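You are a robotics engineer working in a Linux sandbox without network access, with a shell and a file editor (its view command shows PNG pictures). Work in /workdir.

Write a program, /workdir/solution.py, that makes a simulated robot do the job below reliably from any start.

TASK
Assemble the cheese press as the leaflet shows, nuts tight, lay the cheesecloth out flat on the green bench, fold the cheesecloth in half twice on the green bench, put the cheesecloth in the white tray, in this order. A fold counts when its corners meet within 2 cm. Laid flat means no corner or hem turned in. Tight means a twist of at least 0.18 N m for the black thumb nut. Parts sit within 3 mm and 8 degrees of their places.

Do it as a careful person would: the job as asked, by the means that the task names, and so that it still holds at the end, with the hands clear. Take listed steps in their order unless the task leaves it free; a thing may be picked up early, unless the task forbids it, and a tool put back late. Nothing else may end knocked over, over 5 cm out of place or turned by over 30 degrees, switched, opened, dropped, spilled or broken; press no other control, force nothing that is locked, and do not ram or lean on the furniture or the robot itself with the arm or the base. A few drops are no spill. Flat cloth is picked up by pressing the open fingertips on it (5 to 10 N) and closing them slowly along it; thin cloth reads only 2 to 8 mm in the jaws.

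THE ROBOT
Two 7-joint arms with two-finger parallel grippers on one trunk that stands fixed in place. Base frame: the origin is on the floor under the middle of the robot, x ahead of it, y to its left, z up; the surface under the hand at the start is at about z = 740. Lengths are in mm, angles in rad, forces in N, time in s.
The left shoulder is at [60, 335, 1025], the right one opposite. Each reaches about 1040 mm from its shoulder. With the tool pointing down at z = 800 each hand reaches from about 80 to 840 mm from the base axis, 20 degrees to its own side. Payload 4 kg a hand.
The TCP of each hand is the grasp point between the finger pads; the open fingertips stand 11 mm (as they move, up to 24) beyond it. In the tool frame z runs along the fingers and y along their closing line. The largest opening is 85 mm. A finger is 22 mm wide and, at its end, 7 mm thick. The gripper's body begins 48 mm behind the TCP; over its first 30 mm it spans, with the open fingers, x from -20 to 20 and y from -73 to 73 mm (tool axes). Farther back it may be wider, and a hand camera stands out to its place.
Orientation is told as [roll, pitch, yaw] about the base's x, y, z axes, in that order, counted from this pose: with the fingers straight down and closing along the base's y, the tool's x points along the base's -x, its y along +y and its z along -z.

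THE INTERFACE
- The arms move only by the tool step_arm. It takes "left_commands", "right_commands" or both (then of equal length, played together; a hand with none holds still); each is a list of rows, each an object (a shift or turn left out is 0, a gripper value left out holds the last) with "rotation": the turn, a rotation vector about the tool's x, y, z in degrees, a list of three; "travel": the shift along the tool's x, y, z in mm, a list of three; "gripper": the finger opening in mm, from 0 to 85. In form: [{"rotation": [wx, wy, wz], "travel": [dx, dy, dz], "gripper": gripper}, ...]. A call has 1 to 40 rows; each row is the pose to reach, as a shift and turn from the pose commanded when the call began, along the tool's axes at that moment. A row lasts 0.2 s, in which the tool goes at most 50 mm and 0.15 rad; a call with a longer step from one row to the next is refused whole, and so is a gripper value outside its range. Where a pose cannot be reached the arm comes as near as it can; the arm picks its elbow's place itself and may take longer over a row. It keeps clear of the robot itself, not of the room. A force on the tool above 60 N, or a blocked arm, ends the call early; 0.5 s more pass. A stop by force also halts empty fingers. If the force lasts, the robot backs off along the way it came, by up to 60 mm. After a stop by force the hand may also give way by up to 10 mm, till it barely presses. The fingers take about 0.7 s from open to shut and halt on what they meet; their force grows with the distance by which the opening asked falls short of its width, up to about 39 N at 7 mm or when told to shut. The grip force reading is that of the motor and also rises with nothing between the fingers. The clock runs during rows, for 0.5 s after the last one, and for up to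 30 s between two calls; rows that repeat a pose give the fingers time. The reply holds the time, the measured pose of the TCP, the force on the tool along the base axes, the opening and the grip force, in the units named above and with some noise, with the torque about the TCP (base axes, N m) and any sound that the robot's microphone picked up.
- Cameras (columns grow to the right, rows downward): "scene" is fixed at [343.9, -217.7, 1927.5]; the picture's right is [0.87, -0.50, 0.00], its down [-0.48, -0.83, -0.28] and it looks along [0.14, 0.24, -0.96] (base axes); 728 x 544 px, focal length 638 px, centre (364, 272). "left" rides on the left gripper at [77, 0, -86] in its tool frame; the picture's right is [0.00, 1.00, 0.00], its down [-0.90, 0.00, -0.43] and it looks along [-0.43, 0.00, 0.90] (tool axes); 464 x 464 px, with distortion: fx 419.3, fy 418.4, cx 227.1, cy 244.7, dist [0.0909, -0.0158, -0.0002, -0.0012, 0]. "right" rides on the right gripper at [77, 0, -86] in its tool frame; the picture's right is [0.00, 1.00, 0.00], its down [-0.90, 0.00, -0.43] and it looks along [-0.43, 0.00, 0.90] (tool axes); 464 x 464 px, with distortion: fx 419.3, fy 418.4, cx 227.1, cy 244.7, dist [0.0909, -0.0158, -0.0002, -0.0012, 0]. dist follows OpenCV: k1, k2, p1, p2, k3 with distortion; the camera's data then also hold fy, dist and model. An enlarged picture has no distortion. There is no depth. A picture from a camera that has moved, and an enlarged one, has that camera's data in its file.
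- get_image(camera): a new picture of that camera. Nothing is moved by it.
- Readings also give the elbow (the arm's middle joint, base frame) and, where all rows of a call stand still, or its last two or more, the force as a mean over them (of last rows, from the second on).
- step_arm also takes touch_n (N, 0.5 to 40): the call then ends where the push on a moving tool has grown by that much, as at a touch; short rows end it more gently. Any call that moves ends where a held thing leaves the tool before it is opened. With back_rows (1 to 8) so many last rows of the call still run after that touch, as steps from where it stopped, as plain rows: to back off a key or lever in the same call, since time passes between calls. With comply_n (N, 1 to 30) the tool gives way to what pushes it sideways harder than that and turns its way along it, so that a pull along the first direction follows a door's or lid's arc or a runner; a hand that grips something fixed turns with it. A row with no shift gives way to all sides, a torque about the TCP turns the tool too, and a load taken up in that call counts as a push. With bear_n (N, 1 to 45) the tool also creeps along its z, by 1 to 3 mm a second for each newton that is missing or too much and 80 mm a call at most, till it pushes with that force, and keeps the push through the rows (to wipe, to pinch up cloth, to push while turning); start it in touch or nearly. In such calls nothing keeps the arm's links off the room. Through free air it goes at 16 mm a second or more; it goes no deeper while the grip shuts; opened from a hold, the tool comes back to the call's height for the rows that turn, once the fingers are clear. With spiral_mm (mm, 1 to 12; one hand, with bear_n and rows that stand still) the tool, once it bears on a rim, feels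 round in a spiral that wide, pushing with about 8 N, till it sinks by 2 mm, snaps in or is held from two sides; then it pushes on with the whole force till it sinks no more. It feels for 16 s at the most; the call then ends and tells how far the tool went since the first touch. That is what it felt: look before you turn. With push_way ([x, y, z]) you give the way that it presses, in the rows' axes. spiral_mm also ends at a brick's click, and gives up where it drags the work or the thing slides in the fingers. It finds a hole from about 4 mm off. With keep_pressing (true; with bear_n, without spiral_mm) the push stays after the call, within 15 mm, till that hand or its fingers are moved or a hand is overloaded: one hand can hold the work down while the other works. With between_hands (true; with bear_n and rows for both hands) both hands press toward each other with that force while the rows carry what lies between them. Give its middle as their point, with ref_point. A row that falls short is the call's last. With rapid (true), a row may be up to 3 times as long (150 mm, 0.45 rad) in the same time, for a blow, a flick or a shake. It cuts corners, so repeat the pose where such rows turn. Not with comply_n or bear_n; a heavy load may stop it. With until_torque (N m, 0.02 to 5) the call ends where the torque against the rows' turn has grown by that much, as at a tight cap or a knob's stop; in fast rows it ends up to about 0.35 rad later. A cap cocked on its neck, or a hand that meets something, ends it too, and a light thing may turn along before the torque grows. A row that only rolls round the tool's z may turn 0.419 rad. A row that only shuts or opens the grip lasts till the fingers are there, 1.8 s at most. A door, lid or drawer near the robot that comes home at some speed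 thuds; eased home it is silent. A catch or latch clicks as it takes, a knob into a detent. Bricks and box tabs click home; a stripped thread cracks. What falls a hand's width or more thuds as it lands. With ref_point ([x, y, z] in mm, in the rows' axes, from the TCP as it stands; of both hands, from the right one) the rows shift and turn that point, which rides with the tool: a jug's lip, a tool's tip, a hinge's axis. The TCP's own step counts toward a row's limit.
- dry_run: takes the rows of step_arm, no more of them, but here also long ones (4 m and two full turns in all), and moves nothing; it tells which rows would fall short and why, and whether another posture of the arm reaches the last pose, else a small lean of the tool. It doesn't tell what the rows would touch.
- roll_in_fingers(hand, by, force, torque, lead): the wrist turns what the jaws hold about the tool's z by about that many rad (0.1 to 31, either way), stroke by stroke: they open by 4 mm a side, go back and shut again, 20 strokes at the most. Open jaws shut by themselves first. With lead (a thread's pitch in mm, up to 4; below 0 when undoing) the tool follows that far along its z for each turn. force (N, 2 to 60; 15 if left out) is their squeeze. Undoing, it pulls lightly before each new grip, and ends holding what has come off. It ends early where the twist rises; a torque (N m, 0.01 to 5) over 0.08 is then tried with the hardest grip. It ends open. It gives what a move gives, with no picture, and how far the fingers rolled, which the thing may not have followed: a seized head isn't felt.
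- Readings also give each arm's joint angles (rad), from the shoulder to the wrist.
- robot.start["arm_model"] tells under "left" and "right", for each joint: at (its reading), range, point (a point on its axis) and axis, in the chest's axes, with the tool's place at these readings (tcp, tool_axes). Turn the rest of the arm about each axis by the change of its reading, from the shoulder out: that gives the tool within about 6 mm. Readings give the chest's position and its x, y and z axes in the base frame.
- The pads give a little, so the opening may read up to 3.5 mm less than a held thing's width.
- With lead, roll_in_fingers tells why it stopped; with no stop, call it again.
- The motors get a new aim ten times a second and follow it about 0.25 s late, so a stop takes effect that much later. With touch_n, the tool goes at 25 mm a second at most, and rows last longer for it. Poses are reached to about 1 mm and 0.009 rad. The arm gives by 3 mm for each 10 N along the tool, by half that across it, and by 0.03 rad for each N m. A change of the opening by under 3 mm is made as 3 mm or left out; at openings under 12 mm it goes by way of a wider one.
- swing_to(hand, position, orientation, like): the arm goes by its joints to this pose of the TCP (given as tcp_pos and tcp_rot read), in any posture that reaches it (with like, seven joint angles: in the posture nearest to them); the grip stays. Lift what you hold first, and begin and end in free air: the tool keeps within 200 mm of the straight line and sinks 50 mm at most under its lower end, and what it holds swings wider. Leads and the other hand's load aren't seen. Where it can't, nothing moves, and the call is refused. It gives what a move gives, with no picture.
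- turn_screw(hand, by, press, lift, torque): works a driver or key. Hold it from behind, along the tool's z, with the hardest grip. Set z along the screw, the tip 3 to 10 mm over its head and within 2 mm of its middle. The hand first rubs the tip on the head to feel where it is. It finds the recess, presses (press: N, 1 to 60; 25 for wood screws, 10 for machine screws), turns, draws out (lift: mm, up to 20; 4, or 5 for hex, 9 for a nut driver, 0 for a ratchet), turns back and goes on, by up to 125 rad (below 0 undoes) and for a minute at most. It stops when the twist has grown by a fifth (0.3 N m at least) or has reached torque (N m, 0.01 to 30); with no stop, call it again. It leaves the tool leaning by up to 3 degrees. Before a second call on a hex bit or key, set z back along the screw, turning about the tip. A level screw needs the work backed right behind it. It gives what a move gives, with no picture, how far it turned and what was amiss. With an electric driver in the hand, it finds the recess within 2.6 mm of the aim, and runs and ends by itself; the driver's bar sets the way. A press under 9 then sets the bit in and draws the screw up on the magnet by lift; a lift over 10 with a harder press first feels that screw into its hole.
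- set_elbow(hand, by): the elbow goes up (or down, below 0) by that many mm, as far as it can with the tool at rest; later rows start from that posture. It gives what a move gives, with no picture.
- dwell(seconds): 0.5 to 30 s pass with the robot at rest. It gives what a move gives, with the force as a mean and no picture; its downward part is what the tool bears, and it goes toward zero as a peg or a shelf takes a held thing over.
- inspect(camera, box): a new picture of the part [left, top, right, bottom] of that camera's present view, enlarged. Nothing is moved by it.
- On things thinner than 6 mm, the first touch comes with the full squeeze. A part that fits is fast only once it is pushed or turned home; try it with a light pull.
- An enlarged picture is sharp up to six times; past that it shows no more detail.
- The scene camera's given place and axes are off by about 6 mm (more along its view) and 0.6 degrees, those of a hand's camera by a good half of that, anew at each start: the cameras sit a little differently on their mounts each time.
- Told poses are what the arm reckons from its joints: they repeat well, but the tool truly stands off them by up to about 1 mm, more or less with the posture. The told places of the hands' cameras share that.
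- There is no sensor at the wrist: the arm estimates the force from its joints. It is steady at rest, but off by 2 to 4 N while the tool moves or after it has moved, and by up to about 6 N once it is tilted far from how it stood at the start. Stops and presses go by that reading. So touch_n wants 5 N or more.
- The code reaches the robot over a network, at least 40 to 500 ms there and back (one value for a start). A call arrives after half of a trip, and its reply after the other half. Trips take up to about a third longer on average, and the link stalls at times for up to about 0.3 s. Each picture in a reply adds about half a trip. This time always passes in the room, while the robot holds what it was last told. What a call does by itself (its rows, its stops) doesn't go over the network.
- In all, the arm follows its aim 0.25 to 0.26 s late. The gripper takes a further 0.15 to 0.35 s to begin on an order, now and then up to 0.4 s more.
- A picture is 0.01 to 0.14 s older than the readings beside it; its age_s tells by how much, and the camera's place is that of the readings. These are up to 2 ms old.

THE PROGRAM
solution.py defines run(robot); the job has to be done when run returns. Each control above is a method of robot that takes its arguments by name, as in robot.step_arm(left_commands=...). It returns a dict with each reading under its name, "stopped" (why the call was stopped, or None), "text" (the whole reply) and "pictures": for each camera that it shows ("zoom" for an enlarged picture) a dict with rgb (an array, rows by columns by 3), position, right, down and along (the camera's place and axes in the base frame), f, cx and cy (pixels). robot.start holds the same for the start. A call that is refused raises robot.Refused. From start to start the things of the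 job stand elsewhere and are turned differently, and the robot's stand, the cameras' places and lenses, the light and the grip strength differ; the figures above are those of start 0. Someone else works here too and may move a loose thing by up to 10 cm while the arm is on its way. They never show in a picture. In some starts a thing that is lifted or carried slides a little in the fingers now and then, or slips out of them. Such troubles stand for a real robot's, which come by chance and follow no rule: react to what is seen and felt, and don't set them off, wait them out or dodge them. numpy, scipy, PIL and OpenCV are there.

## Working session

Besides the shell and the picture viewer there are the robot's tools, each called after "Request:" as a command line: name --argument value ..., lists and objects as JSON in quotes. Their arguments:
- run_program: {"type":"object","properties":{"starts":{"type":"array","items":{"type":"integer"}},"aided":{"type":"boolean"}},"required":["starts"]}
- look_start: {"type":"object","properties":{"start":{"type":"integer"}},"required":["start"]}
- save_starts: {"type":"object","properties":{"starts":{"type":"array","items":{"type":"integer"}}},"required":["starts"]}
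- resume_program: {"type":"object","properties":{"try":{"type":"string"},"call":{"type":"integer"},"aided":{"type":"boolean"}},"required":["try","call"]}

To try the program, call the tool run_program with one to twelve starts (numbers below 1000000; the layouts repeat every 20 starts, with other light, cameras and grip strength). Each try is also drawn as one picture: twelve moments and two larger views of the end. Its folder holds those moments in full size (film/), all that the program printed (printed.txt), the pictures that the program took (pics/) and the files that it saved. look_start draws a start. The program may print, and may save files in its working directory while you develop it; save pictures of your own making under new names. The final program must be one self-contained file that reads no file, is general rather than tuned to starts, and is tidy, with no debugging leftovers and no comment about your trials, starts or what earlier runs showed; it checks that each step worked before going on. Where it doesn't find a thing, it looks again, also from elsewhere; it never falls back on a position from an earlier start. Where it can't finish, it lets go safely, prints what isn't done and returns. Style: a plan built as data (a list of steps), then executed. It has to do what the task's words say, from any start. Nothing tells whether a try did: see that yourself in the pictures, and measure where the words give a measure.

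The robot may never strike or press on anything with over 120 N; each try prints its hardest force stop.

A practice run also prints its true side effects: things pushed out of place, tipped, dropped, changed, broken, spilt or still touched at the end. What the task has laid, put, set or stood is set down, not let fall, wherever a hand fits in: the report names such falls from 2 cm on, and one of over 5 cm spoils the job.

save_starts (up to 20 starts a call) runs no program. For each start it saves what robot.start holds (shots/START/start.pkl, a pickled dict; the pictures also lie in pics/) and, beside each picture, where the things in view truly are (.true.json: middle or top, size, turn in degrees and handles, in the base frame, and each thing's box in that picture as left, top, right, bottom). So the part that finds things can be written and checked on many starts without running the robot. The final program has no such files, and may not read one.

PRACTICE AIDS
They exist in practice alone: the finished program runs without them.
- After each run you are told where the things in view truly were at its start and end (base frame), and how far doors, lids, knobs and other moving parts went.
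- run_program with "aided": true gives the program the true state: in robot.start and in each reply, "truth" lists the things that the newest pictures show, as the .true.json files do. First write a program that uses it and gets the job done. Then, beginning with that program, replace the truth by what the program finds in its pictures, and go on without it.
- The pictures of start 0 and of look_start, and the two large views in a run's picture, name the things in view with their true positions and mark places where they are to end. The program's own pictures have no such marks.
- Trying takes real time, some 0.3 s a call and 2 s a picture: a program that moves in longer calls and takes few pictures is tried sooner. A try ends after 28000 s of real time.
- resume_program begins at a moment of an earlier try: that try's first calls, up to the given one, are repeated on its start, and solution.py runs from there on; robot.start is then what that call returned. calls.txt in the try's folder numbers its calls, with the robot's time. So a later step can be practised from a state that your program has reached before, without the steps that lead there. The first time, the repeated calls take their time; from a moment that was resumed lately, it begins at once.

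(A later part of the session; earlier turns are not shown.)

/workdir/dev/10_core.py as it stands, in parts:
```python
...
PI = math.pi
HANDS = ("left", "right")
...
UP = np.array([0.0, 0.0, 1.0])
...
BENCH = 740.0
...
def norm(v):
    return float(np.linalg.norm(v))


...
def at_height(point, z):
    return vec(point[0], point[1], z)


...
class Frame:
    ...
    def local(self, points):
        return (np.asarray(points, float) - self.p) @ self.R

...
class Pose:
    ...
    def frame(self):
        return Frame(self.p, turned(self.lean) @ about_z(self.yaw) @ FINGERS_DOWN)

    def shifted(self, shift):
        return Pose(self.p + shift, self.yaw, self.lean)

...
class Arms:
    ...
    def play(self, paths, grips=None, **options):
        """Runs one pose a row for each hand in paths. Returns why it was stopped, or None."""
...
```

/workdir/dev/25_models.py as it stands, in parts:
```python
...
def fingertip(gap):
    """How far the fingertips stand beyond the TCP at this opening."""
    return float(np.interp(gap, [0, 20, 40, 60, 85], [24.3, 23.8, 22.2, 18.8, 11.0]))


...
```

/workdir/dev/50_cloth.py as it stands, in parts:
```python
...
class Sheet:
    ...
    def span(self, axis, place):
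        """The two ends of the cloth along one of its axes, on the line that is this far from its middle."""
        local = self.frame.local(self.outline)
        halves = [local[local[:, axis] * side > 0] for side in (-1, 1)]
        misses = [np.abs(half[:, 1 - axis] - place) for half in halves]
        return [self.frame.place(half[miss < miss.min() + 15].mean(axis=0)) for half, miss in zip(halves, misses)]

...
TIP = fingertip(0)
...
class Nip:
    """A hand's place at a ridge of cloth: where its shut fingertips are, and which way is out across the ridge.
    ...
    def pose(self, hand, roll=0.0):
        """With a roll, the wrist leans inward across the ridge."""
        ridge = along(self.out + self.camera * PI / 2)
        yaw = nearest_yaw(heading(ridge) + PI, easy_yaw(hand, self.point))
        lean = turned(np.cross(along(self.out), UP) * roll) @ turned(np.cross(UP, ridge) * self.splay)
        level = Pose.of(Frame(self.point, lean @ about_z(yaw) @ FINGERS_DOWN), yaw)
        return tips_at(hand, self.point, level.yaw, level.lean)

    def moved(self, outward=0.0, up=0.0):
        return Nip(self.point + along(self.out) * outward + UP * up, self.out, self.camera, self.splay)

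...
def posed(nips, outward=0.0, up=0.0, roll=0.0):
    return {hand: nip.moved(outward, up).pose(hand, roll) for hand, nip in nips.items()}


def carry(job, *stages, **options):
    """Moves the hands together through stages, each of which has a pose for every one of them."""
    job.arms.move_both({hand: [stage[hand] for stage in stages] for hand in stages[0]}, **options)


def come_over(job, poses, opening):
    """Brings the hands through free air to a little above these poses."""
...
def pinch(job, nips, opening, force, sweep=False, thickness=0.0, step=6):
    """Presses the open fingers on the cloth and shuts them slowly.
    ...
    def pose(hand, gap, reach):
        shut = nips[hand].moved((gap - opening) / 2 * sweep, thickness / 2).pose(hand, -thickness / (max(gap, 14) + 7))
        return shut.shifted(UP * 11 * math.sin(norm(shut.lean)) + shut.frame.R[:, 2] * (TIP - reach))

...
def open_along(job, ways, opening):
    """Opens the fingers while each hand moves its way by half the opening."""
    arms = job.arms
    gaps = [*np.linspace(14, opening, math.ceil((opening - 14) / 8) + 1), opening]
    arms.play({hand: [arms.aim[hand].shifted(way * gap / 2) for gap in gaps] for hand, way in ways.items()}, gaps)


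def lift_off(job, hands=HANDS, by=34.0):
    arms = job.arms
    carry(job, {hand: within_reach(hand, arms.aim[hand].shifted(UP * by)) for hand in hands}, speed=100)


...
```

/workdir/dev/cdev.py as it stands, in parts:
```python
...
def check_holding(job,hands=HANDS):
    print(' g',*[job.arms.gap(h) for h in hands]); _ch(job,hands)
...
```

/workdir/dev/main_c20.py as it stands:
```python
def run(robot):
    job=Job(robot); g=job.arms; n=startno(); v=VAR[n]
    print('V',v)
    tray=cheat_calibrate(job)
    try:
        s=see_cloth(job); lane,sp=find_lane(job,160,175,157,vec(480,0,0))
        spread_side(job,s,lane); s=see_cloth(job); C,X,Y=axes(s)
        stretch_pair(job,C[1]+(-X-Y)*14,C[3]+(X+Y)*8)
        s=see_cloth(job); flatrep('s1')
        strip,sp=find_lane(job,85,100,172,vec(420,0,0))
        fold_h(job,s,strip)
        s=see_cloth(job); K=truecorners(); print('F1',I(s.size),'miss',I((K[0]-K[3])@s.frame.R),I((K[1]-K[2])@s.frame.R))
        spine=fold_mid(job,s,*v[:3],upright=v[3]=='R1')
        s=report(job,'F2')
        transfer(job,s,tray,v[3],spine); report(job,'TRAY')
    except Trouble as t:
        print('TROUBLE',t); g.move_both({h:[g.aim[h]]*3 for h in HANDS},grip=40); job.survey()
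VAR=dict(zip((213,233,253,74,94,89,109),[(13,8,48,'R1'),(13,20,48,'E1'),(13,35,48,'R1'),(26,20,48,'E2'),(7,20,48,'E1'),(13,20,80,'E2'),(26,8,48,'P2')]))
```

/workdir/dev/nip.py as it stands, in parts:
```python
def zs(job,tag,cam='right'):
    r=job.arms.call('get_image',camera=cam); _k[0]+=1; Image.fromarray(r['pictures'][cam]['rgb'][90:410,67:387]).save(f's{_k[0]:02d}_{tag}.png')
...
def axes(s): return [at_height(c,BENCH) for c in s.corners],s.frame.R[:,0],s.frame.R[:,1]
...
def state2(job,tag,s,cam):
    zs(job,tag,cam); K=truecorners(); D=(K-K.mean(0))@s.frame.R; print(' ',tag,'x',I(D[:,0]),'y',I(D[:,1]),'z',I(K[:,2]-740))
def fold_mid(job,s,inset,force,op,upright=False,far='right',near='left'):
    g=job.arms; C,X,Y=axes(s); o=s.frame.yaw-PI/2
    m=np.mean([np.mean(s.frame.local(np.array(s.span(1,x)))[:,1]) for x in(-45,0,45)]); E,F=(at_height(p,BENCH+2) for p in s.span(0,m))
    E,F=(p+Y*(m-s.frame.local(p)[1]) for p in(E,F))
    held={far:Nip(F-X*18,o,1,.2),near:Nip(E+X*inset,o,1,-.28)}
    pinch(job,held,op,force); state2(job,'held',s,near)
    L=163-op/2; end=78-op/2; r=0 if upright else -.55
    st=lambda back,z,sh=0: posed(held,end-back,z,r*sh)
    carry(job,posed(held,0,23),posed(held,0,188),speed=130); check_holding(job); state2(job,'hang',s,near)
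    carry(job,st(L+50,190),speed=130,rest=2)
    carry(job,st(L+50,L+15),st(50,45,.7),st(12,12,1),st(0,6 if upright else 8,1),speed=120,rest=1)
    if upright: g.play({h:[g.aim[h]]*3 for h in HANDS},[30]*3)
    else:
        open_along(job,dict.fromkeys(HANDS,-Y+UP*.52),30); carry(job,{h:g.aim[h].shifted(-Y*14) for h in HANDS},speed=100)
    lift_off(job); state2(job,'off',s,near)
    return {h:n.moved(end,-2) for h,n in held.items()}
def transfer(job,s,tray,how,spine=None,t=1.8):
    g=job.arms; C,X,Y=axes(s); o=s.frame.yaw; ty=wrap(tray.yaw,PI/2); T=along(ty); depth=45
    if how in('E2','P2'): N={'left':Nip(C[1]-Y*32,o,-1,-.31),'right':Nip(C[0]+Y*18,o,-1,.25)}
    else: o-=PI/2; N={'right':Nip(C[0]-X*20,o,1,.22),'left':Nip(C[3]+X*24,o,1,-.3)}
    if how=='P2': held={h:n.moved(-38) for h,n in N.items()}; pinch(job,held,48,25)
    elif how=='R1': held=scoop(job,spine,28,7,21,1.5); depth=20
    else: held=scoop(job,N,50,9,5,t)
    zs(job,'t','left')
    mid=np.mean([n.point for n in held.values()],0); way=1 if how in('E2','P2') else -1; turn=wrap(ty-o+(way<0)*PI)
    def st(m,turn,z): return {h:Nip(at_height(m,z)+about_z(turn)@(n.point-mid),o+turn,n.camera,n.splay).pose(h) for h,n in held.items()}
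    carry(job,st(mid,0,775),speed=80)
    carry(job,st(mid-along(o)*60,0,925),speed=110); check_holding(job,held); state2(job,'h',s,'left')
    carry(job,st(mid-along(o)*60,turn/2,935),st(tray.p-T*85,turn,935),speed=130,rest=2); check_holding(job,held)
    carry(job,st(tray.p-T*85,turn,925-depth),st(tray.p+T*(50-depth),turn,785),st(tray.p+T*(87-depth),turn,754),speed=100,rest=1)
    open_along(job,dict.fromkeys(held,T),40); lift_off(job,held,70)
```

```bash
cd /workdir; cat dev/40_press.py; cat dev/main_p6.py
```

```text
# ---------------------------------------------------------------- the press: finding things

@dataclass(eq=False)
class Part:
    """A part of the press and how it is handled. Heights are counted from its underside.

    The fingers close on width, aside from its axis, with their tips at the height tips. In the base's frame
    it meets its guide at the height mouth and ends at the height seat. It may hang askew in the hand by slack.
    """
    kind: Kind
    width: float
    aside: float
    tips: float
    mouth: float
    seat: float
    slack: float
    footprint: tuple

    @property
    def opening(self):
        return self.width + 20


HOOP_PART = Part(HOOP, width=4.3, aside=41, tips=29, mouth=29, seat=23, slack=0.06, footprint=((0, 55),))
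FOLLOWER_PART = Part(FOLLOWER, width=32, aside=0, tips=45, mouth=75, seat=29, slack=0.06, footprint=((0, 50),))
BAR_PART = Part(BAR, width=30, aside=0, tips=2, mouth=ROD_TOP, seat=99, slack=0.11,
                footprint=((-80, 25), (-45, 25), (0, 42), (45, 25), (80, 25)))
NUT_PART = Part(NUT, width=32, aside=0, tips=5, mouth=ROD_TOP, seat=124, slack=0.12, footprint=((0, 42),))
NUT_RUN = 36.0
NUT_PITCH = 1.25
NUT_TORQUE = 0.35
PRESS_AREA = vec(520, 200, BENCH), 420


def over(point, height, yaw=None):
    """The left hand's pose above a point."""
    yaw = easy_yaw("left", point) if yaw is None else yaw
    return within_reach("left", Pose(at_height(point, height), yaw))


def look_from(job, pose, **options):
    job.arms.travel("left", pose, **options)
    return job.look("left")


def with_press(job, view):
    """Tells the view which parts already stand on the base."""
    view.blockers += [(part.kind.shape, job.base @ Frame(vec(x, 0, part.seat))) for part, x in job.fitted]
    return view


def sight_base(job, view, slack=1.0):
    """Corrects the base's place by this picture. Returns whether it shows the base there."""
    frame = fit([view], BASE.shape, job.base, vec(slack, slack, 0.1, 1e-4, 1e-4, slack / 120), (4 + 3 * slack, 5, 4, 3, 2, 2))
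    choices = [(frame, agreement([view], BASE.shape, frame) + 0.05)]
    if choices[0][1] < 0.55:
        choices.append(find_nearby(view, BASE, job.base, 25))
    frame, rating = max(choices, key=lambda choice: choice[1])
    if rating > 0.5:
        job.base = Frame(at_height(frame.p, BENCH), about_z(frame.yaw))
    return rating > 0.5


def find_base(job):
    """Finds the base from afar and then from above. The first time, this also calibrates the cameras."""
    for seen in find_from_afar(job.survey(), BASE, *PRESS_AREA)[:2]:
        centre = easy_yaw("left", seen.p)
        view = look_from(job, over(seen.p + along(centre) * -20, 965))
        view.blockers += [(part.kind.shape, seen @ Frame(vec(x, 0, part.seat))) for part, x in job.fitted]
        frame, rating = find_nearby(view, BASE, seen, 45)
        if rating < 0.35:
            continue
        if job.base is None:
            views = [view] + [look_from(job, over(frame.p - along(yaw) * 20, height, yaw), height=945)
                              for yaw, height in ((centre + 2.1, 945), (centre - 2.1, 965))]
            frame = fit(views, BASE.shape, frame, vec(8, 8, 0.3, 1e-3, 1e-3, 0.1), (14, 10, 6, 4, 3, 2, 2), job.mounts["left"])
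            if agreement(views, BASE.shape, frame) < 0.55:
                job.mounts["left"][:] = 0
                continue
            for x in (-ROD_X, ROD_X):
                job.add_landmark(seen.place(vec(x, 0, 23)), frame.place(vec(x, 0, 23)))
        elif wrap(frame.yaw - job.base.yaw) ** 2 > (PI / 2) ** 2:
            frame = frame @ Frame(np.zeros(3), about_z(PI))
        job.base = frame
        return
    raise Trouble("the base was not found")


def inspect_press(job, x=0.0):
    """A picture of the press from above the place x, with the base's place checked."""
    for _ in range(2):
        spot = job.base.place(vec(x, 0, 0))
        yaw = nearest_yaw(job.base.yaw + PI / 2, easy_yaw("left", spot), PI)
        view = with_press(job, look_from(job, over(spot + along(yaw) * -15, 960, yaw), height=950))
        if sight_base(job, view, slack=3.0):
            return view
        find_base(job)
    raise Trouble("the base cannot be made out")


def rods_of(base):
    return [base.place(vec(x, 0, 0)) for x in (-ROD_X, ROD_X)]


def bring_in_reach(job):
    """Slides the bare base, held by its round boss, till the left hand can stand upright over both rods."""
    def range_of(base):
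        return max(norm((rod - shoulder("left"))[:2]) for rod in rods_of(base))

    if range_of(job.base) < 688:
        return
    arms = job.arms
    away = at_height(job.base.p - shoulder("left"), 0)
    shift = unit(away) * min(0.0, 666 - norm(away))
    for turn in np.linspace(0, wrap(heading(away) + PI / 2 - job.base.yaw, PI), 13):
        if range_of(Frame(job.base.p + shift, about_z(job.base.yaw + turn))) < 676:
            break
    yaw = nearest_yaw(job.base.yaw + PI / 4, easy_yaw("left", job.base.p) - turn / 2, PI / 2)
    grasp = within_reach("left", Pose(job.base.p + UP * (23 + fingertip(85)), yaw))
    arms.travel("left", within_reach("left", grasp.shifted(UP * 130)), grip=85)
    arms.move("left", grasp.shifted(UP * 15), speed=100)
    arms.lower("left", grasp.p[2] - 3)
    arms.move("left", arms.aim["left"].shifted(UP * (fingertip(76) - fingertip(85) + 0.7)), grip=85)
    arms.grip("left", 0)
    if arms.gap("left") > 70:
        arms.move("left", Pose(arms.aim["left"].p + shift, yaw + turn, grasp.lean), speed=40)
    arms.grip("left", 85)
    arms.move("left", within_reach("left", arms.aim["left"].shifted(UP * 140)), speed=120)
    find_base(job)
    if range_of(job.base) > 692:
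        raise Trouble("the base is still out of reach")


def elbow_room(job, pose, opening):
    """The least distance of the hand from the base's rods, and of its fingers from the loose nuts."""
    def flat(points):
        return pose.frame.local(np.array([at_height(point, pose.p[2]) for point in points]).reshape(-1, 3))[:, :2]

    hand = [((77, 0), 34), ((0, 0), 48), ((0, 48), 30), ((0, -48), 30)]
    room = [norm(rod - centre) - radius for rod in flat(rods_of(job.base)) for centre, radius in hand]
    nuts = [nut for nut in flat([nut.p for nut in job.loose_nuts]) if norm(nut) > 22]
    return min(room + [norm(nut - (0, side * (opening / 2 + 4))) - 24 for nut in nuts for side in (-1, 1)])


def grasp_for(job, part, frame):
    """The pose in which the left hand takes a part that lies at frame."""
    axis, easy, lean = frame.R[:, 2], easy_yaw("left", frame.p), np.zeros(3)
    if part.kind.period:
        choices = [(frame.yaw + turn, shift) for turn in (0, PI) for shift in (0, -30, 30)]
        lean = swing(UP, axis) * 0.4 * (frame.tilt > part.slack)
    elif frame.tilt > part.slack:
        choices = [(heading(axis) + turn, 0) for turn in (0, PI)]
    else:
        choices = [(easy + turn * PI / 6, 0) for turn in range(-4, 5)]
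    rated = []
    for yaw, shift in choices:
        pinched = frame.place(vec(shift, 0, part.tips + 6)) + along(yaw + PI / 2) * part.aside
        pose = Pose(pinched + turned(lean) @ UP * (fingertip(part.width) - 6), nearest_yaw(yaw, easy), lean)
        twist = abs(pose.yaw - easy)
        rated.append((min(elbow_room(job, pose, part.opening), 6) - twist - 0.2 * abs(shift) - 100 * (twist > 2.6), pose))
    return within_reach("left", max(rated, key=lambda item: item[0])[1])


def home_in(job, part, guess):
    """Follows a part with the hand's camera till the hand stands over its grasp. Returns its frame, or None."""
    frame, last = guess, None
    for looks in range(4):
        grasp = grasp_for(job, part, frame)
        if looks and norm((grasp.p - last.p)[:2]) < 8 and abs(grasp.yaw - last.yaw) < 0.25:
            return frame
        if looks == 3:
            return None
        height = grasp.p[2] + 45 + part.kind.spread
        view = look_from(job, over(grasp.p - along(grasp.yaw) * 0.2 * part.kind.spread, height, grasp.yaw),
                         height=height if looks else TRAVEL_Z, grip=85)
        frame, rating = find_nearby(view, part.kind, frame, 30)
        if rating < 0.5:
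            return None
        last = grasp


def find_part(job, part):
    """Finds a loose part and leaves the left hand above it."""
    def loose(kind):
        found = find_from_afar(job.overview, kind, *PRESS_AREA)
        taken = [job.scene.pixels(job.base.place(vec(x, 0, other.seat + other.kind.shape.face))) for other, x in job.fitted]
        return [frame for frame in found
                if all(norm(job.scene.pixels(frame.place(UP * kind.shape.face)) - pixel) > 9 for pixel in taken)]

    job.survey()
    job.loose_nuts = loose(NUT)[:2]
    for seen in loose(part.kind)[:4]:
        frame = home_in(job, part, seen)
        if frame is not None:
            top = UP * part.kind.shape.face
            if frame.tilt < part.slack and norm((frame.p - seen.p)[:2]) < 12:
                job.add_landmark(job.scene.on_level(job.scene.pixels(seen.place(top)), frame.place(top)[2]), frame.place(top))
            return frame
    raise Trouble(f"no loose {part.kind.name} was found")


# ---------------------------------------------------------------- the press: putting parts in place

def take(job, part, frame):
    """Picks the part up, and notes where it sits in the tool's frame."""
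    arms = job.arms
    grasp = grasp_for(job, part, frame)
    arms.move("left", grasp.shifted(UP * 45), grasp.shifted(UP * 30), grip=part.opening)
    short = arms.lower("left", grasp.p[2])
    if short > 9:
        raise Trouble(f"something is in the way of the fingers at the {part.kind.name}")
    if short > 1.5:
        arms.move("left", arms.aim["left"].shifted(UP * 2))
    arms.grip("left", 0)
    if not part.width - 3.5 < arms.gap("left") < part.width + 7:
        raise Trouble(f"the fingers missed the {part.kind.name}")
    job.carried = part, arms.tool("left").inverse() @ frame
    if arms.move("left", arms.aim["left"].shifted(UP * 30), speed=80) or arms.gap("left") < part.width - 3.5:
        raise Trouble(f"the {part.kind.name} slipped")


def let_go(job, part):
    job.arms.grip("left", part.opening)
    job.carried = None
    job.arms.move("left", within_reach("left", job.arms.aim["left"].shifted(UP * 45)), speed=120)


def pose_for(held, target):
    """The left hand's pose that brings the part, held so, to target."""
    return Pose.of(target @ held.inverse(), easy_yaw("left", target.p))


def upright(held):
    """The frame of a round part, turned about its own axis so that its x lies along the tool's."""
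    axis = held.R[:, 2]
    ahead = unit(vec(-1, 0, 0) + axis * axis[0])
    return Frame(held.p, np.column_stack([ahead, np.cross(axis, ahead), axis]))


def set_down(job):
    """Stands the carried part on a free spot of the bench. Returns about where it is then."""
    part, held = job.carried
    spot = job.free_spot(part.footprint)
    yaw = nearest_yaw(spot.yaw, easy_yaw("left", spot.p), PI)
    held = upright(held)
    level = pose_for(held, Frame(spot.p, about_z(yaw)))
    pose = Pose(level.p, yaw, level.lean * min(1.0, 0.2 / max(norm(level.lean), 0.2)))
    pose = within_reach("left", pose.shifted(spot.p - (pose.frame @ held).p))
    job.arms.travel("left", pose.shifted(UP * 22))
    job.arms.lower("left", pose.p[2] - 4, touch=6)
    let_go(job, part)
    return Frame(spot.p, about_z(yaw))


def fetch(job, part, frame=None):
    """Gets the part square into the hand. One that lies tilted or awkwardly is first stood on the bench."""
    for _ in range(3):
        frame = frame or find_part(job, part)
        take(job, part, frame)
        if job.carried[1].tilt < part.slack:
            return
        frame = home_in(job, part, set_down(job))
    raise Trouble(f"the {part.kind.name} does not lie level")


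def sight_held(job, view):
    """Measures how the carried part sits in the hand now."""
    part, held = job.carried
    tool = job.arms.tool("left")
    tilt = 0.015 if part is NUT_PART else 0.05
    doubt = vec(2, 2, 1.5, tilt, tilt, 0.02 if part.kind.period else 1e-3)
    frames = [fit([view], part.kind.shape, tool @ Frame(held.p + vec(x, 0, z), held.R), doubt, (12, 9, 6, 4, 3, 2, 2))
              for x, z in ((0, 0), (3, 0), (-3, 0), (0, 4))]
    ratings = [agreement([view], part.kind.shape, frame) - 0.005 * norm(tool.local(frame.p) - held.p) for frame in frames]
    frame = frames[int(np.argmax(ratings))]
    job.carried = part, upright(tool.inverse() @ frame)
    view.blockers.append((part.kind.shape, frame))
    if max(ratings) < 0.35 or job.carried[1].tilt > 2 * part.slack:
        raise Trouble(f"the {part.kind.name} has shifted in the fingers")


def insert(job, part, x):
    """Lowers the carried part onto its seat at the place x along the base, and lets go."""
    arms = job.arms

    def pose_at(height):
        place = job.base.place(vec(x, 0, height))
        yaw = nearest_yaw(job.base.yaw + (PI / 2 if part is NUT_PART else 0), easy_yaw("left", place), PI)
        return pose_for(upright(job.carried[1]), Frame(place, about_z(yaw)))

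    for attempt in range(2):
        view = look_from(job, within_reach("left", pose_at(part.mouth + 25)), height=pose_at(ROD_TOP + 25).p[2])
        sight_held(job, view)
        if sight_base(job, with_press(job, view)):
            break
        if attempt:
            raise Trouble("the base cannot be made out")
        find_base(job)
    arms.settle("left", pose_at(part.mouth + 5))
    floor, speed = pose_at(part.seat).p[2] - 4, 10 if part is NUT_PART else 25
    short = arms.lower("left", floor, speed=speed)
    if short > 7.5:
        arms.play({"left": [arms.aim["left"]] * 2}, bear_n=10, spiral_mm=3)
        short = arms.lower("left", floor, touch=9, speed=speed)
    if part is NUT_PART:
        sight_held(job, job.look("left"))
        short = (arms.tool("left") @ job.carried[1]).p[2] - (BENCH + part.seat - 4)
    if short > 14:
        arms.move("left", pose_at(part.mouth + 10), speed=60)
        raise Trouble(f"the {part.kind.name} does not go in")
    job.fitted.append((part, x))
    let_go(job, part)


def check_seat(job, part, x):
    """Looks at the part's seat. Returns the part's frame if it lies askew there, and whether it sits right."""
    view = inspect_press(job, x)
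    view.blockers.pop(1 + job.fitted.index((part, x)))
    seat, shape = job.base @ Frame(vec(x, 0, part.seat)), part.kind.shape
    doubt = vec(1.5, 1.5, 2, 0.01, 0.01, 0.01 if part.kind.period else 1e-3)
    if part is NUT_PART:
        frames = [fit([view], shape, Frame(seat.p + UP * rise), doubt) for rise in (-7, 0, 7)]
        return None, max(agreement([view], shape, frame) for frame in frames) > 0.5
    level = fit([view], shape, seat, doubt)
    frame, rating = find_nearby(view, part.kind, seat, 25)
    if agreement([view], shape, level) > max(0.45, rating - 0.06):
        frame = level
    elif rating < 0.57:
        return None, False
    off = seat.local(frame.p)
    return frame, norm(off[:2]) < 2.7 and abs(off[2]) < 3.5 and frame.tilt < 0.06


def install(job, part, x=0.0):
    """Puts a part on the press and checks that it sits there. One left askew on its seat is put in anew."""
    frame = None
    for _ in range(3):
        if (part, x) not in job.fitted:
            fetch(job, part, frame)
            insert(job, part, x)
        frame, seated = check_seat(job, part, x)
        if seated:
            return
        job.fitted.remove((part, x))
    raise Trouble(f"the {part.kind.name} does not sit right")


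# ---------------------------------------------------------------- the press: the nuts

def steady_base(job):
    """Holds the base down with the right hand's fingertips, so that it cannot turn with a nut."""
    arms = job.arms
    inspect_press(job)
    corners = [job.base.place(vec(x, y, 23)) for x in (-84, 84) for y in (-46, 46)]
    spot = min(corners, key=lambda corner: norm(corner - shoulder("right")))
    back = unit(at_height(shoulder("right") - spot, 0))
    pose = Pose(spot + back * 15.6 + UP * 21.6, easy_yaw("right", spot), 1.05 * np.cross(UP, back))
    arms.move("left", within_reach("left", arms.aim["left"].at(1010)))
    arms.travel("right", pose.shifted(back * 70 + UP * 70), grip=0)
    arms.move("right", pose.shifted(UP * 12), pose.shifted(UP * 3), speed=100)
    arms.press_down({"right": [arms.aim["right"]] * 6}, 25, keep_pressing=True)
    if norm(arms.tool("right").p - pose.p) > 9:
        raise Trouble("the right hand did not come to rest on the base")


def release_base(job):
    arms = job.arms
    arms.resync("right")
    lifted = arms.aim["right"].shifted(UP * 12)
    arms.move("right", lifted, lifted.shifted(UP * 20 - 90 * lifted.frame.R[:, 2]), speed=100)


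def turn_nut(job, x):
    """Screws a nut some way down its rod. Returns whether it has come tight on the bar."""
    arms = job.arms
    sunk = min(job.wound[x], NUT_RUN) * NUT_PITCH / (2 * PI)
    grasp = job.base.place(vec(x, 0, NUT_PART.seat - sunk + NUT_PART.tips + fingertip(NUT_PART.width)))
    arms.travel("left", Pose(grasp + UP * 35, easy_yaw("left", grasp)), height=940, grip=NUT_PART.opening - 8)
    arms.settle("left", Pose(grasp, easy_yaw("left", grasp)))
    reply = arms.call("roll_in_fingers", hand="left", by=float(np.clip(NUT_RUN - job.wound[x], 5, 15)),
                      torque=NUT_TORQUE, lead=NUT_PITCH)
    arms.resync("left")
    let_go(job, NUT_PART)
    if "nothing" in (reply["stopped"] or ""):
        raise Trouble("the fingers missed the nut")
    job.wound[x] += reply["fingers rolled"]
    return "torque asked for" in (reply["stopped"] or "") and job.wound[x] > NUT_RUN - 12


def tighten_nuts(job):
    """Screws the two nuts down by turns, so that the bar stays level, till both are tight."""
    steady_base(job)
    tight = [False]
    for x in (-ROD_X, ROD_X) * 8:
        tight.append(turn_nut(job, x))
        if all(tight[-2:]):
            release_base(job)
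            if not all(check_seat(job, NUT_PART, x)[1] for x in job.wound):
                raise Trouble("a nut is not on its rod")
            return
    raise Trouble("the nuts do not come tight")

traced('turn_nut',lambda r,j,*a: f"{j.arms.joints('left')}"); traced('steady_base',lambda r,j: f"{j.arms.tool('right').p} {j.arms.force('right')}"); traced('bring_in_reach'); traced('recover')
PLAN=[Step("find base",find_base),Step("reach",bring_in_reach),Step("hoop",install,(HOOP_PART,)),Step("follower",install,(FOLLOWER_PART,)),Step("bar",install,(BAR_PART,)),
 Step("nut 1",install,(NUT_PART,-ROD_X)),Step("nut 2",install,(NUT_PART,ROD_X)),Step("tighten",tighten_nuts)]
def run(robot):
    job=Job(robot)
    for st in PLAN[:-1]:
        print('=====',st.name,job.arms.ncall)
        if not attempt(job,st): print('GAVE UP'); break
    job.survey()
    if 'truth' in job.arms.reading: print(job.arms.reading['truth'])
```

```bash
cd /workdir; python3 - <<'E'
s=open('dev/nip.py').read()
a=s.index('def fold_mid'); b=s.index('def transfer')
s=s[:a]+'''def brush(job,nips,op,way,force=6):
    g=job.arms
    P={h:n.pose(h) for h,n in nips.items()}
    P={h:p.shifted(UP*11*math.sin(norm(p.lean))+p.frame.R[:,2]*(TIP-fingertip(op))) for h,p in P.items()}
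    carry(job,*[{h:P[h].shifted(UP*z) for h in P} for z in(30,8,4,1)],grip=op)
    g.play({h:[g.aim[h]]*4 for h in P},bear_n=force)
    g.play({h:[g.aim[h].shifted(way*k/6) for k in(1,2,3,4,5,6,6)] for h in P},bear_n=force)
    lift_off(job,P,20)
def fold_mid(job,s,press,drag,inset,op=48,upright=False,far='right',near='left'):
    g=job.arms; C,X,Y=axes(s); o=s.frame.yaw-PI/2
    m=np.mean([np.mean(s.frame.local(np.array(s.span(1,x)))[:,1]) for x in(-45,0,45)]); E,F=(at_height(p,BENCH+2) for p in s.span(0,m))
    E,F=(p+Y*(m-s.frame.local(p)[1]) for p in(E,F))
    held={far:Nip(F-X*18,o,1,.2),near:Nip(E+X*(inset+10.5),o,-1,.28)}
    come_over(job,posed(held),op); zs(job,'pre',near)
    brush(job,{near:Nip(E+X*(press+10.5),o,-1,.28)},op,X*drag)
    carry(job,posed(held,0,60)); state2(job,'drag',s,near)
    pinch(job,held,op,8); zs(job,'held',near)
    L=163-op/2; end=78-op/2; r=0 if upright else -.55
    st=lambda back,z,sh=0: posed(held,end-back,z,r*sh)
    carry(job,posed(held,0,23),posed(held,0,188),speed=130); check_holding(job); state2(job,'hang',s,near)
    carry(job,st(L+50,190),speed=130,rest=2)
    carry(job,st(L+50,L+15),st(50,45,.7),st(12,12,1),st(0,6 if upright else 8,1),speed=120,rest=1)
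    if upright: g.play({h:[g.aim[h]]*3 for h in HANDS},[30]*3)
    else:
        open_along(job,dict.fromkeys(HANDS,-Y+UP*.52),30); carry(job,{h:g.aim[h].shifted(-Y*14) for h in HANDS},speed=100)
    lift_off(job); zs(job,'off',near)
    held[near]=Nip(held[near].point,o,1,-.28)
    return {h:n.moved(end,-2) for h,n in held.items()}
'''+s[b:]
open('dev/nip.py','w').write(s)
m=open('dev/main_c20.py').read()
m=m.replace("upright=v[3]=='R1')","upright=v[3]=='R1')")
m=m[:m.index('VAR=')]+"VAR=dict(zip((213,233,253,74,94,173,76),[(12,16,5,'E1'),(12,26,5,'E1'),(22,20,5,'R1'),(12,20,7,'R1'),(22,26,7,'E1'),(12,26,7,'R1'),(12,20,4,'E1')]))\n"
open('dev/main_c21.py','w').write(m)
E
dev/build.sh dev/aid.py dev/cdev.py dev/nip.py dev/main_c21.py && python3 dev/mock.py 213 253; sed -n 1,60p dev/25_models.py | head -80
```

```text
213 calls 99 TRAY [246, 208] SPREAD 342 x [128, 141, -151, -118] y [-91, 94, 107, -111] z [1, 1, 1, 1]
253 calls 98 TRAY [246, 208] SPREAD 342 x [128, 141, -151, -118] y [-91, 94, 107, -111] z [1, 1, 1, 1]


# ---------------------------------------------------------------- shapes, and fitting them to pictures

@dataclass
class Round:
    """An upright cylinder in a thing's own frame."""
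    radius: float
    bottom: float
    top: float
    x: float = 0.0

    def holds(self, points, margin):
        inside = np.hypot(points[..., 0] - self.x, points[..., 1]) < self.radius + margin
        return inside & (points[..., 2] > self.bottom - margin) & (points[..., 2] < self.top + margin)

    def edges(self, eye, spacing):
        """Points on the two rims and on the outline as seen from eye, with the edges' directions."""
        angles = np.linspace(0, 2 * PI, max(14, int(2 * PI * self.radius / spacing)), endpoint=False)
        out = np.column_stack([np.cos(angles), np.sin(angles), 0 * angles])
        lines = [(vec(self.x, 0, z) + out * self.radius, np.cross(UP, out)) for z in (self.bottom, self.top)]
        toward = at_height(eye, 0) - vec(self.x, 0, 0)
        if norm(toward) > self.radius:
            for sign in (-1, 1):
                foot = along(heading(toward) + sign * math.acos(self.radius / norm(toward))) * self.radius
                lines.append(segment(foot + vec(self.x, 0, self.bottom), foot + vec(self.x, 0, self.top), spacing))
        return lines


@dataclass
class Block:
    """A box between two corners in a thing's own frame."""
    low: tuple
    high: tuple

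    def holds(self, points, margin):
        return np.all((points > vec(*self.low) - margin) & (points < vec(*self.high) + margin), axis=-1)

    def edges(self, eye, spacing):
        corners = [vec(x, y, z) for x in (self.low[0], self.high[0]) for y in (self.low[1], self.high[1])
                   for z in (self.low[2], self.high[2])]
        return [segment(corners[i], corners[i | bit], spacing) for i in range(8) for bit in (1, 2, 4) if not i & bit]


def segment(a, b, spacing):
    count = max(1, int(norm(b - a) / spacing))
    return a + np.outer((np.arange(count) + 0.5) / count, b - a), np.tile(unit(b - a), (count, 1))


@dataclass
class Shape:
    """Solids less holes. Its chief edges lie at the height face; spacing is that of the points on its edges."""
    solids: list
    holes: list = field(default_factory=list)
    face: float = 0.0
    spacing: float = 4.0

    def hides(self, points, eye):
        rays = eye - points
        rays /= np.linalg.norm(rays, axis=1, keepdims=True)
```

Request:
run_program --starts '[213,233,253,74,94,173,76]' --aided true

```text
start 213: the program ran to its end; ended at 189 s after 71 calls; force stops 0; side effects: none; picture: runs/048_start213/film.png
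truly, at the start (base frame, mm): cheese press base middle [640.0, 304.0, 810.0], turned -148.0 degrees; cheese hoop middle [421.0, 391.0, 775.0], turned 24.0 degrees; wooden follower middle [395.0, 248.0, 784.0], turned 89.0 degrees; press bar middle [312.0, 312.0, 766.0], turned -88.0 degrees; black thumb nut middle [290.0, 170.0, 757.0], turned 18.0 degrees; black thumb nut middle [415.0, 147.0, 757.0], turned 173.0 degrees; cheesecloth middle [509.0, -70.0, 751.0], its own corners [[639.0, -145.0, 741.0], [651.0, 20.0, 741.0], [358.0, 10.0, 741.0], [401.0, -207.0, 741.0]], 59% lying open; green bench top [663.0, -170.0, 740.0], turned -90.0 degrees; cloth tray top [595.0, -349.0, 744.0], turned -102.0 degrees; white tray middle [595.0, -349.0, 755.0], turned -102.0 degrees; press parts board middle [383.0, 280.0, 748.0], turned -88.0 degrees
truly, at the end (base frame, mm): cheese press base middle [640.0, 304.0, 810.0], turned -148.0 degrees; cheese hoop middle [421.0, 391.0, 775.0], turned 24.0 degrees; wooden follower middle [395.0, 248.0, 784.0], turned 89.0 degrees; press bar middle [312.0, 312.0, 766.0], turned -88.0 degrees; black thumb nut middle [290.0, 170.0, 757.0], turned 18.0 degrees; black thumb nut middle [415.0, 147.0, 757.0], turned 173.0 degrees; cheesecloth middle [391.0, -46.0, 742.0], its own corners [[326.0, -207.0, 741.0], [310.0, 106.0, 741.0], [311.0, 103.0, 742.0], [323.0, -204.0, 743.0]], 50% lying open; green bench top [663.0, -170.0, 740.0], turned -90.0 degrees; cloth tray top [595.0, -349.0, 744.0], turned -102.0 degrees; brown shorts middle [661.0, -632.0, 772.0], its own corners (two of the hem, then the upper outer ends) [[618.0, -593.0, 741.0], [638.0, -699.0, 741.0], [666.0, -710.0, 763.0], [575.0, -600.0, 741.0]], the middle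 of its top edge [675.0, -712.0, 791.0], 21% lying open; white tray middle [595.0, -349.0, 755.0], turned -102.0 degrees; press parts board middle [383.0, 280.0, 748.0], turned -88.0 degrees

start 233: the program ran to its end; ended at 223 s after 99 calls; force stops 0; side effects: none; picture: runs/048_start233/film.png
truly, at the start (base frame, mm): cheese press base middle [640.0, 304.0, 810.0], turned -148.0 degrees; cheese hoop middle [421.0, 391.0, 775.0], turned 24.0 degrees; wooden follower middle [395.0, 248.0, 784.0], turned 89.0 degrees; press bar middle [312.0, 312.0, 766.0], turned -88.0 degrees; black thumb nut middle [290.0, 170.0, 757.0], turned 18.0 degrees; black thumb nut middle [415.0, 147.0, 757.0], turned 173.0 degrees; cheesecloth middle [509.0, -70.0, 751.0], its own corners [[639.0, -145.0, 741.0], [651.0, 20.0, 741.0], [358.0, 10.0, 741.0], [401.0, -207.0, 741.0]], 59% lying open; green bench top [663.0, -170.0, 740.0], turned -90.0 degrees; cloth tray top [595.0, -349.0, 744.0], turned -102.0 degrees; press parts board middle [383.0, 280.0, 748.0], turned -88.0 degrees; white tray middle [595.0, -349.0, 755.0], turned -102.0 degrees; cheese press leaflet middle [915.0, -67.0, 873.0], turned -91.0 degrees
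truly, at the end (base frame, mm): cheese press base middle [640.0, 304.0, 810.0], turned -148.0 degrees; cheese hoop middle [421.0, 391.0, 775.0], turned 24.0 degrees; wooden follower middle [395.0, 248.0, 784.0], turned 89.0 degrees; press bar middle [312.0, 312.0, 766.0], turned -88.0 degrees; black thumb nut middle [290.0, 170.0, 757.0], turned 18.0 degrees; black thumb nut middle [415.0, 147.0, 757.0], turned 173.0 degrees; cheesecloth middle [570.0, -327.0, 753.0], its own corners [[597.0, -287.0, 747.0], [446.0, -248.0, 741.0], [446.0, -251.0, 742.0], [667.0, -286.0, 746.0]], 32% lying open; green bench top [663.0, -170.0, 740.0], turned -90.0 degrees; cloth tray top [595.0, -349.0, 744.0], turned -102.0 degrees; brown shorts middle [661.0, -632.0, 772.0], its own corners (two of the hem, then the upper outer ends) [[618.0, -593.0, 741.0], [638.0, -699.0, 741.0], [666.0, -710.0, 763.0], [575.0, -600.0, 741.0]], the middle of its top edge [675.0, -712.0, 791.0], 21% lying open; white tray middle [595.0, -349.0, 755.0], turned -102.0 degrees; press parts board middle [383.0, 280.0, 748.0], turned -88.0 degrees

start 253: the program ran to its end; ended at 198 s after 71 calls; force stops 0; side effects: none; picture: runs/048_start253/film.png
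truly, at the start (base frame, mm): cheese press base middle [640.0, 304.0, 810.0], turned -149.0 degrees; cheese hoop middle [421.0, 391.0, 775.0], turned 24.0 degrees; wooden follower middle [395.0, 248.0, 784.0], turned 89.0 degrees; press bar middle [312.0, 312.0, 766.0], turned -88.0 degrees; black thumb nut middle [290.0, 170.0, 757.0], turned 18.0 degrees; black thumb nut middle [415.0, 147.0, 757.0], turned 173.0 degrees; cheesecloth middle [509.0, -70.0, 751.0], its own corners [[639.0, -145.0, 741.0], [651.0, 20.0, 741.0], [358.0, 10.0, 741.0], [401.0, -207.0, 741.0]], 59% lying open; green bench top [663.0, -170.0, 740.0], turned -90.0 degrees; cloth tray top [595.0, -350.0, 744.0], turned -102.0 degrees; press parts board middle [383.0, 280.0, 748.0], turned -88.0 degrees; white tray middle [595.0, -350.0, 755.0], turned -102.0 degrees
truly, at the end (base frame, mm): cheese press base middle [640.0, 304.0, 810.0], turned -149.0 degrees; cheese hoop middle [421.0, 391.0, 775.0], turned 24.0 degrees; wooden follower middle [395.0, 248.0, 784.0], turned 89.0 degrees; press bar middle [312.0, 312.0, 766.0], turned -88.0 degrees; black thumb nut middle [290.0, 170.0, 757.0], turned 18.0 degrees; black thumb nut middle [415.0, 147.0, 757.0], turned 173.0 degrees; cheesecloth middle [412.0, -56.0, 743.0], its own corners [[355.0, -220.0, 742.0], [336.0, 93.0, 742.0], [351.0, 95.0, 741.0], [351.0, -208.0, 742.0]], 48% lying open; green bench top [663.0, -170.0, 740.0], turned -90.0 degrees; cloth tray top [595.0, -350.0, 744.0], turned -102.0 degrees; brown shorts middle [661.0, -632.0, 772.0], its own corners (two of the hem, then the upper outer ends) [[618.0, -593.0, 741.0], [638.0, -700.0, 741.0], [666.0, -711.0, 763.0], [575.0, -600.0, 741.0]], the middle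 of its top edge [674.0, -712.0, 791.0], 21% lying open; white tray middle [595.0, -350.0, 755.0], turned -102.0 degrees; press parts board middle [383.0, 280.0, 748.0], turned -88.0 degrees

start 74: the program ran to its end; ended at 182 s after 71 calls; force stops 0; side effects: none; picture: runs/048_start74/film.png
truly, at the start (base frame, mm): cheese press base middle [592.0, 342.0, 810.0], turned -40.0 degrees; cheese hoop middle [401.0, 391.0, 775.0], turned 178.0 degrees; wooden follower middle [389.0, 296.0, 784.0], turned -90.0 degrees; press bar middle [279.0, 356.0, 766.0], turned -90.0 degrees; black thumb nut middle [256.0, 187.0, 757.0], turned -122.0 degrees; black thumb nut middle [349.0, 216.0, 757.0], turned -90.0 degrees; cheesecloth middle [412.0, 29.0, 749.0], its own corners [[541.0, -58.0, 741.0], [555.0, 101.0, 741.0], [262.0, 113.0, 741.0], [296.0, -108.0, 741.0]], 57% lying open; green bench top [613.0, -120.0, 740.0], turned -90.0 degrees; cloth tray top [527.0, -323.0, 744.0], turned -87.0 degrees; press parts board middle [349.0, 321.0, 748.0], turned -90.0 degrees; white tray middle [527.0, -323.0, 755.0], turned -87.0 degrees
truly, at the end (base frame, mm): cheese press base middle [592.0, 342.0, 810.0], turned -40.0 degrees; cheese hoop middle [401.0, 391.0, 775.0], turned 178.0 degrees; wooden follower middle [389.0, 296.0, 784.0], turned -90.0 degrees; press bar middle [279.0, 356.0, 766.0], turned -90.0 degrees; black thumb nut middle [256.0, 187.0, 757.0], turned -122.0 degrees; black thumb nut middle [349.0, 216.0, 757.0], turned -90.0 degrees; cheesecloth middle [427.0, 2.0, 743.0], its own corners [[362.0, -157.0, 741.0], [354.0, 156.0, 742.0], [356.0, 157.0, 742.0], [355.0, -152.0, 742.0]], 48% lying open; green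 bench top [613.0, -120.0, 740.0], turned -90.0 degrees; cloth tray top [527.0, -323.0, 744.0], turned -87.0 degrees; brown shorts middle [611.0, -582.0, 772.0], its own corners (two of the hem, then the upper outer ends) [[568.0, -543.0, 741.0], [588.0, -649.0, 741.0], [616.0, -661.0, 763.0], [525.0, -550.0, 741.0]], the middle of its top edge [625.0, -662.0, 791.0], 21% lying open; press parts board middle [349.0, 321.0, 748.0], turned -90.0 degrees; white tray middle [527.0, -323.0, 755.0], turned -87.0 degrees

start 94: the program ran to its end; ended at 235 s after 99 calls; force stops 0; side effects: none; picture: runs/048_start94/film.png
truly, at the start (base frame, mm): cheese press base middle [592.0, 342.0, 810.0], turned -40.0 degrees; cheese hoop middle [401.0, 391.0, 775.0], turned 178.0 degrees; wooden follower middle [389.0, 296.0, 784.0], turned -90.0 degrees; press bar middle [279.0, 356.0, 766.0], turned -90.0 degrees; black thumb nut middle [256.0, 187.0, 757.0], turned -123.0 degrees; black thumb nut middle [349.0, 216.0, 757.0], turned -90.0 degrees; cheesecloth middle [412.0, 28.0, 749.0], its own corners [[541.0, -58.0, 741.0], [555.0, 101.0, 741.0], [262.0, 113.0, 741.0], [296.0, -108.0, 741.0]], 57% lying open; green bench top [613.0, -120.0, 740.0], turned -90.0 degrees; cloth tray top [527.0, -323.0, 744.0], turned -87.0 degrees; press parts board middle [349.0, 321.0, 748.0], turned -90.0 degrees; white tray middle [527.0, -323.0, 755.0], turned -87.0 degrees
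truly, at the end (base frame, mm): cheese press base middle [592.0, 342.0, 810.0], turned -40.0 degrees; cheese hoop middle [401.0, 391.0, 775.0], turned 178.0 degrees; wooden follower middle [389.0, 296.0, 784.0], turned -90.0 degrees; press bar middle [279.0, 356.0, 766.0], turned -90.0 degrees; black thumb nut middle [256.0, 187.0, 757.0], turned -123.0 degrees; black thumb nut middle [349.0, 216.0, 757.0], turned -90.0 degrees; cheesecloth middle [564.0, -325.0, 754.0], its own corners [[482.0, -282.0, 746.0], [503.0, -279.0, 744.0], [535.0, -266.0, 745.0], [445.0, -307.0, 745.0]], 23% lying open; green bench top [613.0, -120.0, 740.0], turned -90.0 degrees; cloth tray top [527.0, -323.0, 744.0], turned -87.0 degrees; brown shorts middle [611.0, -582.0, 772.0], its own corners (two of the hem, then the upper outer ends) [[568.0, -543.0, 741.0], [588.0, -650.0, 741.0], [616.0, -661.0, 763.0], [525.0, -550.0, 741.0]], the middle of its top edge [624.0, -662.0, 791.0], 21% lying open; press parts board middle [349.0, 321.0, 748.0], turned -90.0 degrees; white tray middle [527.0, -323.0, 755.0], turned -87.0 degrees

start 173: the program ran to its end; ended at 262 s after 98 calls; force stops 0; side effects: none; picture: runs/048_start173/film.png
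truly, at the start (base frame, mm): cheese press base middle [640.0, 304.0, 810.0], turned -148.0 degrees; cheese hoop middle [421.0, 391.0, 775.0], turned 24.0 degrees; wooden follower middle [395.0, 248.0, 784.0], turned 89.0 degrees; press bar middle [312.0, 312.0, 766.0], turned -88.0 degrees; black thumb nut middle [290.0, 170.0, 757.0], turned 18.0 degrees; black thumb nut middle [415.0, 147.0, 757.0], turned 173.0 degrees; cheesecloth middle [509.0, -70.0, 751.0], its own corners [[639.0, -145.0, 741.0], [651.0, 20.0, 741.0], [358.0, 10.0, 741.0], [401.0, -207.0, 741.0]], 59% lying open; green bench top [663.0, -170.0, 740.0], turned -90.0 degrees; cloth tray top [595.0, -349.0, 744.0], turned -102.0 degrees; press parts board middle [383.0, 280.0, 748.0], turned -88.0 degrees; white tray middle [595.0, -349.0, 755.0], turned -102.0 degrees
truly, at the end (base frame, mm): cheese press base middle [640.0, 304.0, 810.0], turned -148.0 degrees; cheese hoop middle [421.0, 391.0, 775.0], turned 24.0 degrees; wooden follower middle [395.0, 248.0, 784.0], turned 89.0 degrees; press bar middle [312.0, 312.0, 766.0], turned -88.0 degrees; black thumb nut middle [290.0, 170.0, 757.0], turned 18.0 degrees; black thumb nut middle [415.0, 147.0, 757.0], turned 173.0 degrees; cheesecloth middle [606.0, -379.0, 754.0], its own corners [[555.0, -321.0, 745.0], [561.0, -339.0, 745.0], [587.0, -306.0, 750.0], [541.0, -292.0, 745.0]], 25% lying open; green bench top [663.0, -170.0, 740.0], turned -90.0 degrees; cloth tray top [599.0, -352.0, 744.0], turned -102.0 degrees; brown shorts middle [661.0, -632.0, 772.0], its own corners (two of the hem, then the upper outer ends) [[618.0, -593.0, 741.0], [638.0, -699.0, 741.0], [666.0, -710.0, 763.0], [575.0, -600.0, 741.0]], the middle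 of its top edge [675.0, -712.0, 791.0], 21% lying open; white tray middle [599.0, -352.0, 755.0], turned -102.0 degrees; press parts board middle [383.0, 280.0, 748.0], turned -88.0 degrees

start 76: the program ran to its end; ended at 184 s after 71 calls; force stops 0; side effects: none; picture: runs/048_start76/film.png
truly, at the start (base frame, mm): cheese press base middle [620.0, 285.0, 810.0], turned -95.0 degrees; cheese hoop middle [362.0, 386.0, 775.0], turned -10.0 degrees; wooden follower middle [378.0, 273.0, 784.0], turned -89.0 degrees; press bar middle [267.0, 331.0, 766.0], turned -89.0 degrees; black thumb nut middle [274.0, 191.0, 757.0], turned -89.0 degrees; black thumb nut middle [386.0, 178.0, 757.0], turned 67.0 degrees; cheesecloth middle [482.0, 20.0, 748.0], its own corners [[615.0, -100.0, 741.0], [625.0, 99.0, 741.0], [332.0, 100.0, 741.0], [369.0, -115.0, 741.0]], 59% lying open; green bench top [613.0, -120.0, 740.0], turned -90.0 degrees; cloth tray top [455.0, -320.0, 744.0], turned -83.0 degrees; press parts board middle [338.0, 298.0, 748.0], turned -89.0 degrees; white tray middle [455.0, -320.0, 755.0], turned -83.0 degrees
truly, at the end (base frame, mm): cheese press base middle [620.0, 285.0, 810.0], turned -95.0 degrees; cheese hoop middle [362.0, 387.0, 775.0], turned -10.0 degrees; wooden follower middle [378.0, 274.0, 784.0], turned -89.0 degrees; press bar middle [267.0, 332.0, 766.0], turned -89.0 degrees; black thumb nut middle [275.0, 192.0, 757.0], turned -89.0 degrees; black thumb nut middle [386.0, 179.0, 757.0], turned 67.0 degrees; cheesecloth middle [427.0, -6.0, 743.0], its own corners [[363.0, -165.0, 741.0], [360.0, 148.0, 741.0], [358.0, 150.0, 741.0], [362.0, -165.0, 742.0]], 48% lying open; green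 bench top [613.0, -120.0, 740.0], turned -90.0 degrees; cloth tray top [455.0, -320.0, 744.0], turned -83.0 degrees; brown shorts middle [611.0, -582.0, 772.0], its own corners (two of the hem, then the upper outer ends) [[568.0, -543.0, 741.0], [588.0, -650.0, 741.0], [616.0, -661.0, 763.0], [525.0, -550.0, 741.0]], the middle of its top edge [624.0, -662.0, 791.0], 21% lying open; white tray middle [455.0, -320.0, 755.0], turned -83.0 degrees; press parts board middle [338.0, 298.0, 748.0], turned -89.0 degrees
```

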